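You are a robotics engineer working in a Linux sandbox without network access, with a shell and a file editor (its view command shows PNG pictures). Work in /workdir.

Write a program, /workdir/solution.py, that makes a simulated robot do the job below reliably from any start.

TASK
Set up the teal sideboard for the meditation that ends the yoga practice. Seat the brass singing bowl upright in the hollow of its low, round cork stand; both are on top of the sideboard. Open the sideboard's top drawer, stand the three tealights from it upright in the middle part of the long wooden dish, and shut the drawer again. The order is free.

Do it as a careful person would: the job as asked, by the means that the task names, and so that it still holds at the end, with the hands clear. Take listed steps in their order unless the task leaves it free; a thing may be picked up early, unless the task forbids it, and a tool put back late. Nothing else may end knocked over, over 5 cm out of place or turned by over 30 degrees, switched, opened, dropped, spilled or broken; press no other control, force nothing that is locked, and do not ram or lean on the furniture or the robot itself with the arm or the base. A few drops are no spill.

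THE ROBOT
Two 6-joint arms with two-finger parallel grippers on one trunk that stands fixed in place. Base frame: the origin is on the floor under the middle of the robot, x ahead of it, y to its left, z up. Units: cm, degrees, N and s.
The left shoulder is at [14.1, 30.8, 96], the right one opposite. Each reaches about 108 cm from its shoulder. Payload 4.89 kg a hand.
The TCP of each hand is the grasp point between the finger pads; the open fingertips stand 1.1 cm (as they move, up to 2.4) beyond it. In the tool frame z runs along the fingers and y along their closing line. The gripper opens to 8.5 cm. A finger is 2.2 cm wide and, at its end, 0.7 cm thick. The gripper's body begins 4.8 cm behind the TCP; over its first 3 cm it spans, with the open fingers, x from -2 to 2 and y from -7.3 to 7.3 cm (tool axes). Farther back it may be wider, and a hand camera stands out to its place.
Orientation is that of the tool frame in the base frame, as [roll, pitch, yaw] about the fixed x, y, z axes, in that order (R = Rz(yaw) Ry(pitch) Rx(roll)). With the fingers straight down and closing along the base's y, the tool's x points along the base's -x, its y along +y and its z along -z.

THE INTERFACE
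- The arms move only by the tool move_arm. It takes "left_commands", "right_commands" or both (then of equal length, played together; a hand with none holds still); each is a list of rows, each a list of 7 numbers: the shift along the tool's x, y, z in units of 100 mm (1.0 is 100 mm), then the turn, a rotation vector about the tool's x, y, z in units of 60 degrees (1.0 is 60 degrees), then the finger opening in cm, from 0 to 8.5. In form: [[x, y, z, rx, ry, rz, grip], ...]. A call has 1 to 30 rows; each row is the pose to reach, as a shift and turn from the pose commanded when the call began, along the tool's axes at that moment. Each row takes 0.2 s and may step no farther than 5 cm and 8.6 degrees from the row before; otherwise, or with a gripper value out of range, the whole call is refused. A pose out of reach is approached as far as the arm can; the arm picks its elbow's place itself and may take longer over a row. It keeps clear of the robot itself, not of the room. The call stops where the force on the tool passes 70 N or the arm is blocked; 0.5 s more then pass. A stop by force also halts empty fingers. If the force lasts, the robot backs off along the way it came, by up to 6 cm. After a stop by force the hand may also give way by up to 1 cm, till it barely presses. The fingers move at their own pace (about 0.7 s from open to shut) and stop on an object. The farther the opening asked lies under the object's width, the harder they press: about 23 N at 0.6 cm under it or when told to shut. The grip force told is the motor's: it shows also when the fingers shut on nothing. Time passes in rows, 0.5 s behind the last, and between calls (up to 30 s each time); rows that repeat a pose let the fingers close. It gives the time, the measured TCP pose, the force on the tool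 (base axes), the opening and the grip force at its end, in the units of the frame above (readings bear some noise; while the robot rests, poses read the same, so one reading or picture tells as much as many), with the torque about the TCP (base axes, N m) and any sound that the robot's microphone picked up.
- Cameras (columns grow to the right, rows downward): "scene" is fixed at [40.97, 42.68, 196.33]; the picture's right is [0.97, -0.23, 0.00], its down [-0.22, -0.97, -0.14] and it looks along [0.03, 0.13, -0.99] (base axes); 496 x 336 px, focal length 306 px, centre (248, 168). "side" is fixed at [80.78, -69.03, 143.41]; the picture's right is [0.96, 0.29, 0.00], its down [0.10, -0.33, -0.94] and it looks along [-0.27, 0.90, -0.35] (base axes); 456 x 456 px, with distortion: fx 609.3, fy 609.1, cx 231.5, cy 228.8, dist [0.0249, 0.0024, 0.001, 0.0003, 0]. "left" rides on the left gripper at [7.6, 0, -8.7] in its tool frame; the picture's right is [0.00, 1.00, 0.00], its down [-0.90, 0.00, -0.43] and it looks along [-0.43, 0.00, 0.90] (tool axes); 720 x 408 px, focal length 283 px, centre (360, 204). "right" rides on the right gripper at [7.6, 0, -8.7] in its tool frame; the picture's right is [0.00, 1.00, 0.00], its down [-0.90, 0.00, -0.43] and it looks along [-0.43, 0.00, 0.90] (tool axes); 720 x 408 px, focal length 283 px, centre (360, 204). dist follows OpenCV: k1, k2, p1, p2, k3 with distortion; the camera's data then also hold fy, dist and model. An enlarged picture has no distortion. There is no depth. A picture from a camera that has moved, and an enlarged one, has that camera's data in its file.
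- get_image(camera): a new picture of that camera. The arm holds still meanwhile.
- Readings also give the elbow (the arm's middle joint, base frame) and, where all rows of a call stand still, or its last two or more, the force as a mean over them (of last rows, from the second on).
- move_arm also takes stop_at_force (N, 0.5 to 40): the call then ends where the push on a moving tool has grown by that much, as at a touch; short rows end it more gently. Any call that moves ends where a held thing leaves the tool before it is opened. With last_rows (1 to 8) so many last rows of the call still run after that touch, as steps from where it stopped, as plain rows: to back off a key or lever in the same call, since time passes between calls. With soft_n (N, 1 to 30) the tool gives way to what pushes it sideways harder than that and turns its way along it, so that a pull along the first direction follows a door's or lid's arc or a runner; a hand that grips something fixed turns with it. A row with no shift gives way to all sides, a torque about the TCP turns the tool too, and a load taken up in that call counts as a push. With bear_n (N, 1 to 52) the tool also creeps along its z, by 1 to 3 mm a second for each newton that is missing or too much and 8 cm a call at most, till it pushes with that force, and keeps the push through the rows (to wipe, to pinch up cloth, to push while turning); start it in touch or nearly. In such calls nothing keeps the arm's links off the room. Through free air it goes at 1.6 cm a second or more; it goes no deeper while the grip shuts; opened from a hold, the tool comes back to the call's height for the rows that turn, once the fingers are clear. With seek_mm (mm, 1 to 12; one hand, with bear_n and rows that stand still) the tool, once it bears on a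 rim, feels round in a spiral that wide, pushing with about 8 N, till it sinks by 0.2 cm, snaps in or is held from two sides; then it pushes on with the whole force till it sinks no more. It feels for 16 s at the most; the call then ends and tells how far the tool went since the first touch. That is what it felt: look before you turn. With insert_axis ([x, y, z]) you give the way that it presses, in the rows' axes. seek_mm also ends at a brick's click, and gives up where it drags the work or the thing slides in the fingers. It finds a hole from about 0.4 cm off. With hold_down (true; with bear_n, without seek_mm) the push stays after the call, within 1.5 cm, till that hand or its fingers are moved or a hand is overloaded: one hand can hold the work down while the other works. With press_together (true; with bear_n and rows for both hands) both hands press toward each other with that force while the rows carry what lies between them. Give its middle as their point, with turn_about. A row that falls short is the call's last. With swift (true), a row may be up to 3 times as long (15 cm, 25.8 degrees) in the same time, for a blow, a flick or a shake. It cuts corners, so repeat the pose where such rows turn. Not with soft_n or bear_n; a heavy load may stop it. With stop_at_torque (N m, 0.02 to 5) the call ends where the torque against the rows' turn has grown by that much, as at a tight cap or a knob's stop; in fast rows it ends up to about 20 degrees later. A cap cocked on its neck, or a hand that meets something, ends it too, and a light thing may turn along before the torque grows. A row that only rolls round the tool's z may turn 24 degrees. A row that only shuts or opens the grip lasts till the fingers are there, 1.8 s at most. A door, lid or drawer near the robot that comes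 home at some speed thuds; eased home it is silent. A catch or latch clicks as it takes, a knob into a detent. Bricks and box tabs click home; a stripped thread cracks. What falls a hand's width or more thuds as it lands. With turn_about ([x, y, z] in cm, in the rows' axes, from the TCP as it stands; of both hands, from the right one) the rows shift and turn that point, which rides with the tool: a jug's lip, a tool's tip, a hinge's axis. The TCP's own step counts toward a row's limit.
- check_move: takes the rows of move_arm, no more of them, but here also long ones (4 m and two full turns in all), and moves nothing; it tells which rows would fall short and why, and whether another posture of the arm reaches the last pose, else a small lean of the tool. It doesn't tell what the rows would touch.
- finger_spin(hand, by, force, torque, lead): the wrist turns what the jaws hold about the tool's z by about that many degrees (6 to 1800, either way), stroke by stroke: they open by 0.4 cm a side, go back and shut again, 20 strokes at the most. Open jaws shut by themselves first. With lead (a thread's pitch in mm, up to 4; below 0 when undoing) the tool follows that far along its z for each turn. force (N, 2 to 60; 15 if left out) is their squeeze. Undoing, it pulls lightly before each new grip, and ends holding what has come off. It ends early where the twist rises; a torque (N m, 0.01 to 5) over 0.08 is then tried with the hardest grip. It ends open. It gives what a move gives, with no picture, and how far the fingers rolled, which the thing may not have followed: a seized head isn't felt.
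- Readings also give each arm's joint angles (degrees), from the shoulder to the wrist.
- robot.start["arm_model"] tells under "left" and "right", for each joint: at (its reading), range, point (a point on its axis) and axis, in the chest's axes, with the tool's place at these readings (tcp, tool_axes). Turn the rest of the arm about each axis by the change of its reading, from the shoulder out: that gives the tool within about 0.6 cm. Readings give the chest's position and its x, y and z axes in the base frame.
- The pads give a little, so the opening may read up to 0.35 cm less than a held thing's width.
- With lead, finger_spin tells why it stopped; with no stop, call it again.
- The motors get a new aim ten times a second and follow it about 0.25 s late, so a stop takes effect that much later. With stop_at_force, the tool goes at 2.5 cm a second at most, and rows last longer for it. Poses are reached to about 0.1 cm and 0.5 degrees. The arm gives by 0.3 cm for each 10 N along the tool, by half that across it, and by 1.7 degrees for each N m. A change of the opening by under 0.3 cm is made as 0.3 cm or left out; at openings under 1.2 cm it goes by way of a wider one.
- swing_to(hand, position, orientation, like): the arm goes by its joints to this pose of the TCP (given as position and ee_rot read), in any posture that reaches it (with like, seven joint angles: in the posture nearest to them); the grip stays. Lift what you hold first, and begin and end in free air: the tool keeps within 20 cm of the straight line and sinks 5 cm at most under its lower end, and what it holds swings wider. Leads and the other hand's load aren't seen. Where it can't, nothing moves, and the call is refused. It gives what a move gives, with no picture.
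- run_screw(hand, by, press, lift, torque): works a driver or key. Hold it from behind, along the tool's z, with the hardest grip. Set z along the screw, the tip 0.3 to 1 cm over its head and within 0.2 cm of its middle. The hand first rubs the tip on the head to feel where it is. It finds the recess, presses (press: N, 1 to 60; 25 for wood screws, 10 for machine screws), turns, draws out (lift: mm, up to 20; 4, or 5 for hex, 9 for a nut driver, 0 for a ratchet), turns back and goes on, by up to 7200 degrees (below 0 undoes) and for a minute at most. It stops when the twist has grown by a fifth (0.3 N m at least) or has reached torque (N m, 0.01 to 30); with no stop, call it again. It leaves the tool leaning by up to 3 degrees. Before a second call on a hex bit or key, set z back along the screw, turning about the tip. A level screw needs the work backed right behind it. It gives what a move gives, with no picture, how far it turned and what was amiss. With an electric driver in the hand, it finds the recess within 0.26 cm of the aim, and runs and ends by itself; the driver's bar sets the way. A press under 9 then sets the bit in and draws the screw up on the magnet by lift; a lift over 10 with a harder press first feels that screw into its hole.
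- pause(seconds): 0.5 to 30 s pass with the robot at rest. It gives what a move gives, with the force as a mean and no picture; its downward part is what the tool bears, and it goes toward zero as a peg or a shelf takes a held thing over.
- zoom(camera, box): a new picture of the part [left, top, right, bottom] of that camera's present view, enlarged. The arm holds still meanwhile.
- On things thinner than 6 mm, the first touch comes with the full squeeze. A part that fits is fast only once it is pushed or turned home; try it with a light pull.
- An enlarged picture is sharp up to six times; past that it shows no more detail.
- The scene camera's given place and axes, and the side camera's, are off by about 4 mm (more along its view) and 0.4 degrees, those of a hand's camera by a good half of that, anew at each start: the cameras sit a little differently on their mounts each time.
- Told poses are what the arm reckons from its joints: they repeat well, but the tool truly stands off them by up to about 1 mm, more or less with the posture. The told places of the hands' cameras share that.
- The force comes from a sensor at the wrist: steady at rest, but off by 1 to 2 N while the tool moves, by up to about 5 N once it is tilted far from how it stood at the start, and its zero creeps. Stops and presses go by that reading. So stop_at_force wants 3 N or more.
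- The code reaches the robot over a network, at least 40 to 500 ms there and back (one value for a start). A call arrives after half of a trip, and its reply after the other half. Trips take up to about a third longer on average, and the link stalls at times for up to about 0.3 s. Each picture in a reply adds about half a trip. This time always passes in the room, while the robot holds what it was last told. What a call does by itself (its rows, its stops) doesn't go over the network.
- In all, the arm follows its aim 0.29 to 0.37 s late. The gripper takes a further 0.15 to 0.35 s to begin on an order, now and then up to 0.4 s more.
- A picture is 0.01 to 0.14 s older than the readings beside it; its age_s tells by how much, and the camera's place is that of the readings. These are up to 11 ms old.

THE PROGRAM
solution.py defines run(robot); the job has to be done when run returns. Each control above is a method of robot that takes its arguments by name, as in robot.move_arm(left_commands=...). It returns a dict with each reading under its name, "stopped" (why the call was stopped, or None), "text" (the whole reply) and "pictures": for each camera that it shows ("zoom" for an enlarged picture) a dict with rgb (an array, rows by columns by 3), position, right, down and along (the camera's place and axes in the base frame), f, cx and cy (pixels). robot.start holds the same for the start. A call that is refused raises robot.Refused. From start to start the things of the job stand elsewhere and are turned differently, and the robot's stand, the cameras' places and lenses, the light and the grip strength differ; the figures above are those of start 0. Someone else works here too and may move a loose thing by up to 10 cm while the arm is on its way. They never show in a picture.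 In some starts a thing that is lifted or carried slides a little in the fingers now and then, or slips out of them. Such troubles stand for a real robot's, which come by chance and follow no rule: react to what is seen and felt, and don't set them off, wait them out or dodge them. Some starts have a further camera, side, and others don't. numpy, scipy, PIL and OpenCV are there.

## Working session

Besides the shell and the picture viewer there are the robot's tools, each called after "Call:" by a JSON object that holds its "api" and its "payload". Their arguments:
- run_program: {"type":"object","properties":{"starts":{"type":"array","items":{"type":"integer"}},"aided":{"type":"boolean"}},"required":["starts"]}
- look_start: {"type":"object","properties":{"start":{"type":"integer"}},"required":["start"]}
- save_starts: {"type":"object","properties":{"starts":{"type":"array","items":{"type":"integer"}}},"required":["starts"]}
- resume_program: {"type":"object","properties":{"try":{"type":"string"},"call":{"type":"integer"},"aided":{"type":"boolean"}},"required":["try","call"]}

Start 0 reads:
t: 0.0
left_position: [33.12, 45.21, 122.02]
left_ee_rot: [-180.0, 0.0, -180.0]
left_ft_force: [0.0, 0.0, 0.0]
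left_moment: [0.0, 0.0, 0.0]
left_width: 8.51
left_finger_force: 0.0
left_joint angles: [-36.1, -32.3, 0.0, 100.9, 68.7, 90.0, -36.1]
left_elbow: [-11.9, 28.08, 131.89]
right_position: [38.44, 5.14, 124.43]
right_ee_rot: [180.0, 0.0, -179.9]
right_ft_force: [0.0, 0.0, 0.0]
right_moment: [0.0, 0.0, 0.0]
right_width: 8.51
right_finger_force: 0.0
right_joint angles: [41.9, 10.8, 0.0, 63.0, 73.8, 90.0, 41.8]
right_elbow: [11.48, -36.18, 137.68]
chest position: [0.0, -0.01, 96.01]
chest axes: [[1.0, 0.0004, 0.0], [-0.0004, 1.0, 0.0], [0.0, 0.0, 1.0]]
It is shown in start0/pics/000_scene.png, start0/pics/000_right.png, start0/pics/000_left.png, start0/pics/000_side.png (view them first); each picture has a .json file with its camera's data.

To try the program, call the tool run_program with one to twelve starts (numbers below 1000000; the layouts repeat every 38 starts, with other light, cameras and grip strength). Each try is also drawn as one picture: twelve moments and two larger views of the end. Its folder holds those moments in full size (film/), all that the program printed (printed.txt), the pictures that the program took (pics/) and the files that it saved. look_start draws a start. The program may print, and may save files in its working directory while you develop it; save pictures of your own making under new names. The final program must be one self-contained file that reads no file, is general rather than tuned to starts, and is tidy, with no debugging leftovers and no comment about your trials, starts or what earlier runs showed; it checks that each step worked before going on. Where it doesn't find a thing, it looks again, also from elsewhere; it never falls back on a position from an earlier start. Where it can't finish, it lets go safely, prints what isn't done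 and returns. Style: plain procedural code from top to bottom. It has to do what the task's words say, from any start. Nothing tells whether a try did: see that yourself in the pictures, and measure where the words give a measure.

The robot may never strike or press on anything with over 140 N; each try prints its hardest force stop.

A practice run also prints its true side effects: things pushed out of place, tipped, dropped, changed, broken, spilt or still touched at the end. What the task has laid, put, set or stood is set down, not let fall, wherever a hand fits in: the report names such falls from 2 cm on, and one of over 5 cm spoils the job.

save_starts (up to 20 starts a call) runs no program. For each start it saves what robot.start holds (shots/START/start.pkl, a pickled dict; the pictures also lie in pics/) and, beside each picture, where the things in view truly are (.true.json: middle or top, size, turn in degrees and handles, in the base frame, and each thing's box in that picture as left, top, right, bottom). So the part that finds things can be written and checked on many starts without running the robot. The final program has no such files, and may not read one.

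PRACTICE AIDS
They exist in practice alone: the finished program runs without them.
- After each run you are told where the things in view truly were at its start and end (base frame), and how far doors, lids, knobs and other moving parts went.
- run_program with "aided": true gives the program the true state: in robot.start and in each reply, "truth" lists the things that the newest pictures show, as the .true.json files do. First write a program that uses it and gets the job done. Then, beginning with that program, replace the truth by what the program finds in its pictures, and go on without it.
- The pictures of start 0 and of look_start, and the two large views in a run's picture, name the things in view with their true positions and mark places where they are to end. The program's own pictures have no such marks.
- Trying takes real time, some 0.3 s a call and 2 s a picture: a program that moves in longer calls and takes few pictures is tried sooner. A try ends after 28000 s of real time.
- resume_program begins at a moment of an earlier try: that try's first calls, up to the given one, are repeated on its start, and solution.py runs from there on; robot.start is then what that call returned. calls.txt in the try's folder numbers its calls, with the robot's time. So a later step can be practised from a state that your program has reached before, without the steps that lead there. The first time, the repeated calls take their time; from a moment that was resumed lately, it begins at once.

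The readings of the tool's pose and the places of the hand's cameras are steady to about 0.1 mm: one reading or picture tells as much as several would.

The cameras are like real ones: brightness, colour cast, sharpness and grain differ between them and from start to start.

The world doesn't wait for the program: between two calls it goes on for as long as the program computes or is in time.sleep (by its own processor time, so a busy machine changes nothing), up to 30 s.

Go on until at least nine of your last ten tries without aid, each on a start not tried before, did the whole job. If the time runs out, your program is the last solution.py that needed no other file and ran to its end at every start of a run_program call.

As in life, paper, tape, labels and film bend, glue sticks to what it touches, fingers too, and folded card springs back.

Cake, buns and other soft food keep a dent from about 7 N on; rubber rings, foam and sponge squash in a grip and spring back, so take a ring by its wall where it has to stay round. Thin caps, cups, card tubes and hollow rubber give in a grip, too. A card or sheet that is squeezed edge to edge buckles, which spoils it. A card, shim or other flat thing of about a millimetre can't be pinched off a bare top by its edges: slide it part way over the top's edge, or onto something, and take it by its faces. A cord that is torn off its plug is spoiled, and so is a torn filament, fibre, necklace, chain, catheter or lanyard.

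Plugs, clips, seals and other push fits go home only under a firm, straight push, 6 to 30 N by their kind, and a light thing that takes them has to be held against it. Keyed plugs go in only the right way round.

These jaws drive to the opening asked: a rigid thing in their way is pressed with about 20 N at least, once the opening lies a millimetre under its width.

```bash
cd /workdir; ls -laR . | head -50; cat start0/pics/*.json; nproc; free -g; python3 -V
```

```text
.:
total 16
drwxr-xr-x  4 agent agent 4096 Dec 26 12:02 .
drwxr-xr-x 22 root  root  4096 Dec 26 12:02 ..
drwxr-xr-x  2 agent agent 4096 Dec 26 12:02 pics
drwxr-xr-x  3 agent agent 4096 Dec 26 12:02 start0

./pics:
total 8
drwxr-xr-x 2 agent agent 4096 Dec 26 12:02 .
drwxr-xr-x 4 agent agent 4096 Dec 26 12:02 ..

./start0:
total 12
drwxr-xr-x 3 agent agent 4096 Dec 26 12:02 .
drwxr-xr-x 4 agent agent 4096 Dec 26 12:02 ..
drwxr-xr-x 2 agent agent 4096 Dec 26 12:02 pics

./start0/pics:
total 1612
drwxr-xr-x 2 agent agent   4096 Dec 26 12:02 .
drwxr-xr-x 3 agent agent   4096 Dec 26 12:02 ..
-rw-r--r-- 1 agent agent    193 Jan  1  1970 000_left.json
-rw-r--r-- 1 agent agent 418520 Jan  1  1970 000_left.png
-rw-r--r-- 1 agent agent    189 Jan  1  1970 000_right.json
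-rw-r--r-- 1 agent agent 523785 Jan  1  1970 000_right.png
-rw-r--r-- 1 agent agent    195 Jan  1  1970 000_scene.json
-rw-r--r-- 1 agent agent 328544 Jan  1  1970 000_scene.png
-rw-r--r-- 1 agent agent    271 Jan  1  1970 000_side.json
-rw-r--r-- 1 agent agent 346644 Jan  1  1970 000_side.png
{"position": [25.55, 45.23, 130.64], "right": [0.0001, 1.0, 0.0002], "down": [0.9027, -0.0002, 0.4302], "along": [0.4302, 0.0001, -0.9027], "f": 282.9, "cx": 360.0, "cy": 204.0, "age_s": 0.047}{"position": [30.85, 5.12, 133.17], "right": [-0.0012, 1.0, -0.0005], "down": [0.903, 0.0013, 0.4295], "along": [0.4295, -0.0, -0.903], "f": 282.9, "cx": 360.0, "cy": 204.0, "age_s": 0.045}{"position": [40.97, 42.68, 196.33], "right": [0.9742, -0.2256, 0.0], "down": [-0.2235, -0.9651, -0.1365], "along": [0.0308, 0.133, -0.9906], "f": 306.1, "cx": 248.0, "cy": 168.0, "age_s": 0.041}{"position": [80.78, -69.03, 143.41], "right": [0.9582, 0.2862, 0.0], "down": [0.099, -0.3313, -0.9383], "along": [-0.2686, 0.8991, -0.3458], "f": 609.3, "cx": 231.5, "cy": 228.8, "fy": 609.1, "dist": [0.0249, 0.0024, 0.001, 0.0003, 0], "model": "radial", "age_s": 0.035}2
               total        used        free      shared  buff/cache   available
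Mem:               3           0           3           0           0           3
Swap:              0           0           0
Python 3.13.15
```

View /workdir/start0/pics/000_scene.png

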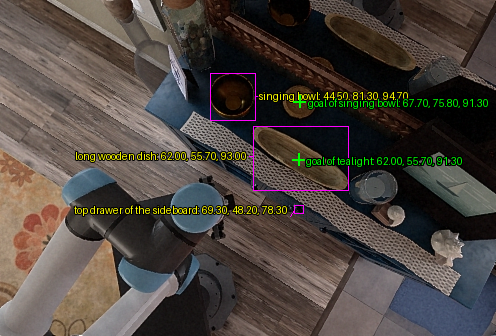

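View /workdir/start0/pics/000_right.png

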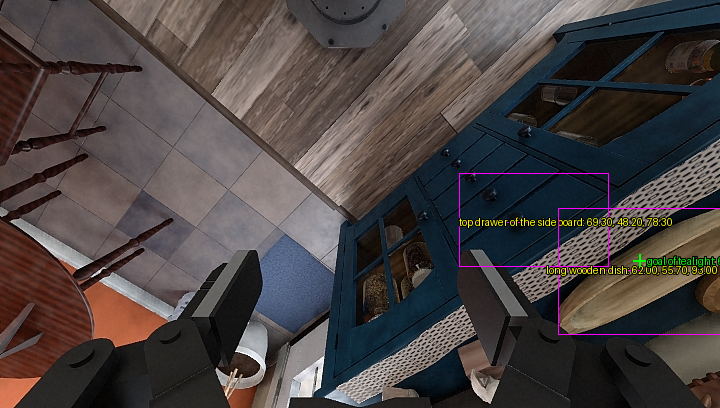

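View /workdir/start0/pics/000_left.png

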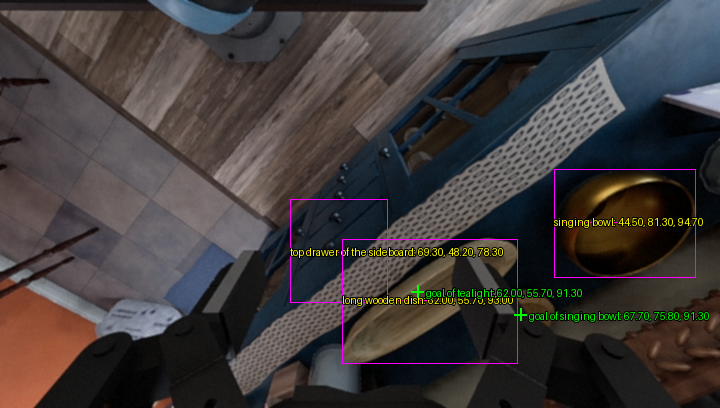

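View /workdir/start0/pics/000_side.png

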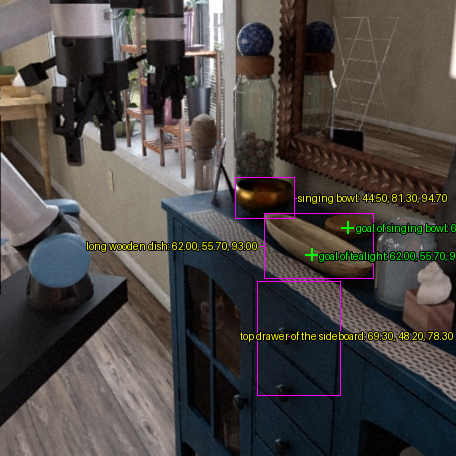

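Call:
{"api": "save_starts", "payload": {"starts": [0,1,2,3,4,5,6,7,8,9,10,11,12,13,14,15,16,17,18,19]}}

```text
shots/0: start.pkl, pics/000_scene.true.json, pics/000_right.true.json, pics/000_left.true.json, pics/000_side.true.json
shots/1: start.pkl, pics/000_scene.true.json, pics/000_right.true.json, pics/000_left.true.json, pics/000_side.true.json
shots/2: start.pkl, pics/000_scene.true.json, pics/000_right.true.json, pics/000_left.true.json, pics/000_side.true.json
shots/3: start.pkl, pics/000_scene.true.json, pics/000_right.true.json, pics/000_left.true.json, pics/000_side.true.json
shots/4: start.pkl, pics/000_scene.true.json, pics/000_right.true.json, pics/000_left.true.json, pics/000_side.true.json
shots/5: start.pkl, pics/000_scene.true.json, pics/000_right.true.json, pics/000_left.true.json, pics/000_side.true.json
shots/6: start.pkl, pics/000_scene.true.json, pics/000_right.true.json, pics/000_left.true.json, pics/000_side.true.json
shots/7: start.pkl, pics/000_scene.true.json, pics/000_right.true.json, pics/000_left.true.json, pics/000_side.true.json
shots/8: start.pkl, pics/000_scene.true.json, pics/000_right.true.json, pics/000_left.true.json, pics/000_side.true.json
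shots/9: start.pkl, pics/000_scene.true.json, pics/000_right.true.json, pics/000_left.true.json, pics/000_side.true.json
shots/10: start.pkl, pics/000_scene.true.json, pics/000_right.true.json, pics/000_left.true.json, pics/000_side.true.json
shots/11: start.pkl, pics/000_scene.true.json, pics/000_right.true.json, pics/000_left.true.json, pics/000_side.true.json
shots/12: start.pkl, pics/000_scene.true.json, pics/000_right.true.json, pics/000_left.true.json, pics/000_side.true.json
shots/13: start.pkl, pics/000_scene.true.json, pics/000_right.true.json, pics/000_left.true.json, pics/000_side.true.json
shots/14: start.pkl, pics/000_scene.true.json, pics/000_right.true.json, pics/000_left.true.json, pics/000_side.true.json
shots/15: start.pkl, pics/000_scene.true.json, pics/000_right.true.json, pics/000_left.true.json, pics/000_side.true.json
shots/16: start.pkl, pics/000_scene.true.json, pics/000_right.true.json, pics/000_left.true.json, pics/000_side.true.json
shots/17: start.pkl, pics/000_scene.true.json, pics/000_right.true.json, pics/000_left.true.json, pics/000_side.true.json
shots/18: start.pkl, pics/000_scene.true.json, pics/000_right.true.json, pics/000_left.true.json, pics/000_side.true.json
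shots/19: start.pkl, pics/000_scene.true.json, pics/000_right.true.json, pics/000_left.true.json, pics/000_side.true.json
```

```bash
cd /workdir; ls shots/0 shots/0/pics; for c in scene left; do cat shots/0/pics/000_$c.true.json; echo; done; python3 -c "
import pickle
d=pickle.load(open('shots/0/start.pkl','rb'))
for k,v in d.items():
    if k=='pictures':
        for c,p in v.items(): print(c,{a:(b if a!='rgb' else b.shape) for a,b in p.items()})
    else: print(k,repr(v))
"; pip list 2>/dev/null
```

```text
shots/0:
pics
start.pkl

shots/0/pics:
000_left.json
000_left.png
000_left.true.json
000_right.json
000_right.png
000_right.true.json
000_scene.json
000_scene.png
000_scene.true.json
000_side.json
000_side.png
000_side.true.json
{"time_s": 0.0, "things": [{"name": "singing bowl", "centre": [44.5, 81.3, 94.7], "size": [15.6, 15.2, 8.4], "yaw": -45.0, "tilt": 0, "foot_top_z": [90.5, 98.9], "box": [210, 73, 255, 120]}, {"name": "bowl ring", "top": [67.7, 75.8, 91.3], "size": [5.9, 5.9], "yaw": 18.0}, {"name": "top drawer of the sideboard", "centre": [69.3, 48.2, 78.3], "handles": [[59.5, 38.3, 80.0]], "moves": "slides", "axis": [-0.71, -0.71, 0.0], "now": 0.0, "shut_open": [0.0, 24.0], "box": [294, 205, 303, 213]}, {"name": "long dish", "top": [62.0, 55.7, 91.3], "size": [17.4, 4.4], "yaw": -45.0}, {"name": "long wooden dish", "centre": [62.0, 55.7, 93.0], "size": [36.3, 9.1, 5.1], "yaw": -45.0, "tilt": 0, "foot_top_z": [90.5, 95.6], "box": [253, 126, 348, 190]}]}
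{"time_s": 0.0, "things": [{"name": "singing bowl", "centre": [44.5, 81.3, 94.7], "size": [15.6, 15.2, 8.4], "yaw": -45.0, "tilt": 0, "foot_top_z": [90.5, 98.9], "box": [554, 169, 695, 277]}, {"name": "bowl ring", "top": [67.7, 75.8, 91.3], "size": [5.9, 5.9], "yaw": 18.0}, {"name": "top drawer of the sideboard", "centre": [69.3, 48.2, 78.3], "handles": [[59.5, 38.3, 80.0]], "moves": "slides", "axis": [-0.71, -0.71, 0.0], "now": 0.0, "shut_open": [0.0, 24.0], "box": [290, 199, 387, 302]}, {"name": "long dish", "top": [62.0, 55.7, 91.3], "size": [17.4, 4.4], "yaw": -45.0}, {"name": "long wooden dish", "centre": [62.0, 55.7, 93.0], "size": [36.3, 9.1, 5.1], "yaw": -45.0, "tilt": 0, "foot_top_z": [90.5, 95.6], "box": [342, 239, 517, 363]}]}
stopped None
text 't: 0.0\nleft_position: [33.12, 45.21, 122.02]\nleft_ee_rot: [-180.0, 0.0, -180.0]\nleft_ft_force: [0.0, 0.0, 0.0]\nleft_moment: [0.0, 0.0, 0.0]\nleft_width: 8.51\nleft_finger_force: 0.0\nleft_joint angles: [-36.1, -32.3, 0.0, 100.9, 68.7, 90.0, -36.1]\nleft_elbow: [-11.9, 28.08, 131.89]\nright_position: [38.44, 5.14, 124.43]\nright_ee_rot: [180.0, 0.0, -179.9]\nright_ft_force: [0.0, 0.0, 0.0]\nright_moment: [0.0, 0.0, 0.0]\nright_width: 8.51\nright_finger_force: 0.0\nright_joint angles: [41.9, 10.8, 0.0, 63.0, 73.8, 90.0, 41.8]\nright_elbow: [11.48, -36.18, 137.68]\nchest position: [0.0, -0.01, 96.01]\nchest axes: [[1.0, 0.0004, 0.0], [-0.0004, 1.0, 0.0], [0.0, 0.0, 1.0]]'
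t 0.0
left_position [33.12, 45.21, 122.02]
left_ee_rot [-180.0, 0.0, -180.0]
left_ft_force [0.0, 0.0, 0.0]
left_moment [0.0, 0.0, 0.0]
left_width 8.51
left_finger_force 0.0
left_joint angles [-36.1, -32.3, 0.0, 100.9, 68.7, 90.0, -36.1]
left_elbow [-11.9, 28.08, 131.89]
right_position [38.44, 5.14, 124.43]
right_ee_rot [180.0, 0.0, -179.9]
right_ft_force [0.0, 0.0, 0.0]
right_moment [0.0, 0.0, 0.0]
right_width 8.51
right_finger_force 0.0
right_joint angles [41.9, 10.8, 0.0, 63.0, 73.8, 90.0, 41.8]
right_elbow [11.48, -36.18, 137.68]
chest position [0.0, -0.01, 96.01]
chest axes [[1.0, 0.0004, 0.0], [-0.0004, 1.0, 0.0], [0.0, 0.0, 1.0]]
scene {'position': array([ 40.97,  42.68, 196.33]), 'right': array([ 0.9742, -0.2256,  0.    ]), 'down': array([-0.2235, -0.9651, -0.1365]), 'along': array([ 0.0308,  0.133 , -0.9906]), 'f': 306.1, 'cx': 248.0, 'cy': 168.0, 'age_s': 0.041, 'rgb': (336, 496, 3)}
right {'position': array([ 30.85,   5.12, 133.17]), 'right': array([-1.2e-03,  1.0e+00, -5.0e-04]), 'down': array([0.903 , 0.0013, 0.4295]), 'along': array([ 0.4295, -0.    , -0.903 ]), 'f': 282.9, 'cx': 360.0, 'cy': 204.0, 'age_s': 0.045, 'rgb': (408, 720, 3)}
left {'position': array([ 25.55,  45.23, 130.64]), 'right': array([1.e-04, 1.e+00, 2.e-04]), 'down': array([ 9.027e-01, -2.000e-04,  4.302e-01]), 'along': array([ 4.302e-01,  1.000e-04, -9.027e-01]), 'f': 282.9, 'cx': 360.0, 'cy': 204.0, 'age_s': 0.047, 'rgb': (408, 720, 3)}
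side {'position': array([ 80.78, -69.03, 143.41]), 'right': array([0.9582, 0.2862, 0.    ]), 'down': array([ 0.099 , -0.3313, -0.9383]), 'along': array([-0.2686,  0.8991, -0.3458]), 'f': 609.3, 'cx': 231.5, 'cy': 228.8, 'fy': 609.1, 'dist': array([0.0249, 0.0024, 0.001 , 0.0003, 0.    ]), 'model': 'radial', 'age_s': 0.035, 'rgb': (456, 456, 3)}
arm_model {'left': {'at': [-36.06, -32.28, 0.0, 100.91, 68.66, 89.99, -36.07], 'range': [[-170.0, 170.0], [-95.0, 112.0], [0.0, 0.0], [2.0, 164.0], [-66.0, 273.0], [-170.0, 170.0], [-175.0, 175.0]], 'point': [[6.0, 42.0, 0.0], [14.12, 30.84, 0.0], [14.12, 30.84, 0.0], [-11.94, 28.07, 35.93], [17.57, 49.56, 50.22], [25.05, 39.29, 50.22], [33.14, 45.18, 40.22]], 'axis': [[0.0, 0.0, -1.0], [-0.5886, 0.8084, 0.0], [0.0, 0.0, 0.0], [-0.5886, 0.8084, 0.0], [0.5886, -0.8084, 0.0], [0.8084, 0.5886, 0.0006], [-0.0006, -0.0003, 1.0]], 'slides': [False, False, False, False, False, False, False], 'tcp': [33.15, 45.19, 26.02], 'tool_axes': [[-1.0, 0.0001, -0.0006], [0.0001, 1.0, 0.0003], [0.0006, 0.0003, -1.0]]}, 'right': {'at': [41.9, 10.8, 0.0, 63.04, 73.83, 90.01, 41.84], 'range': [[-170.0, 170.0], [-95.0, 112.0], [0.0, 0.0], [2.0, 164.0], [-66.0, 273.0], [-170.0, 170.0], [-175.0, 175.0]], 'point': [[6.0, -42.0, 0.0], [-3.22, -31.73, 0.0], [-3.22, -31.73, 0.0], [11.46, -36.16, 41.75], [39.48, -11.01, 52.66], [31.0, -1.56, 52.66], [38.45, 5.11, 42.65]], 'axis': [[0.0, 0.0, 1.0], [-0.6678, 0.7443, 0.0], [0.0, 0.0, 0.0], [-0.6678, 0.7443, 0.0], [0.6678, -0.7443, 0.0], [-0.7443, -0.6678, 0.0003], [-0.0001, -0.0003, -1.0]], 'slides': [False, False, False, False, False, False, False], 'tcp': [38.44, 5.11, 28.45], 'tool_axes': [[-1.0, -0.0011, 0.0001], [-0.0011, 1.0, -0.0003], [-0.0001, -0.0003, -1.0]]}}
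```

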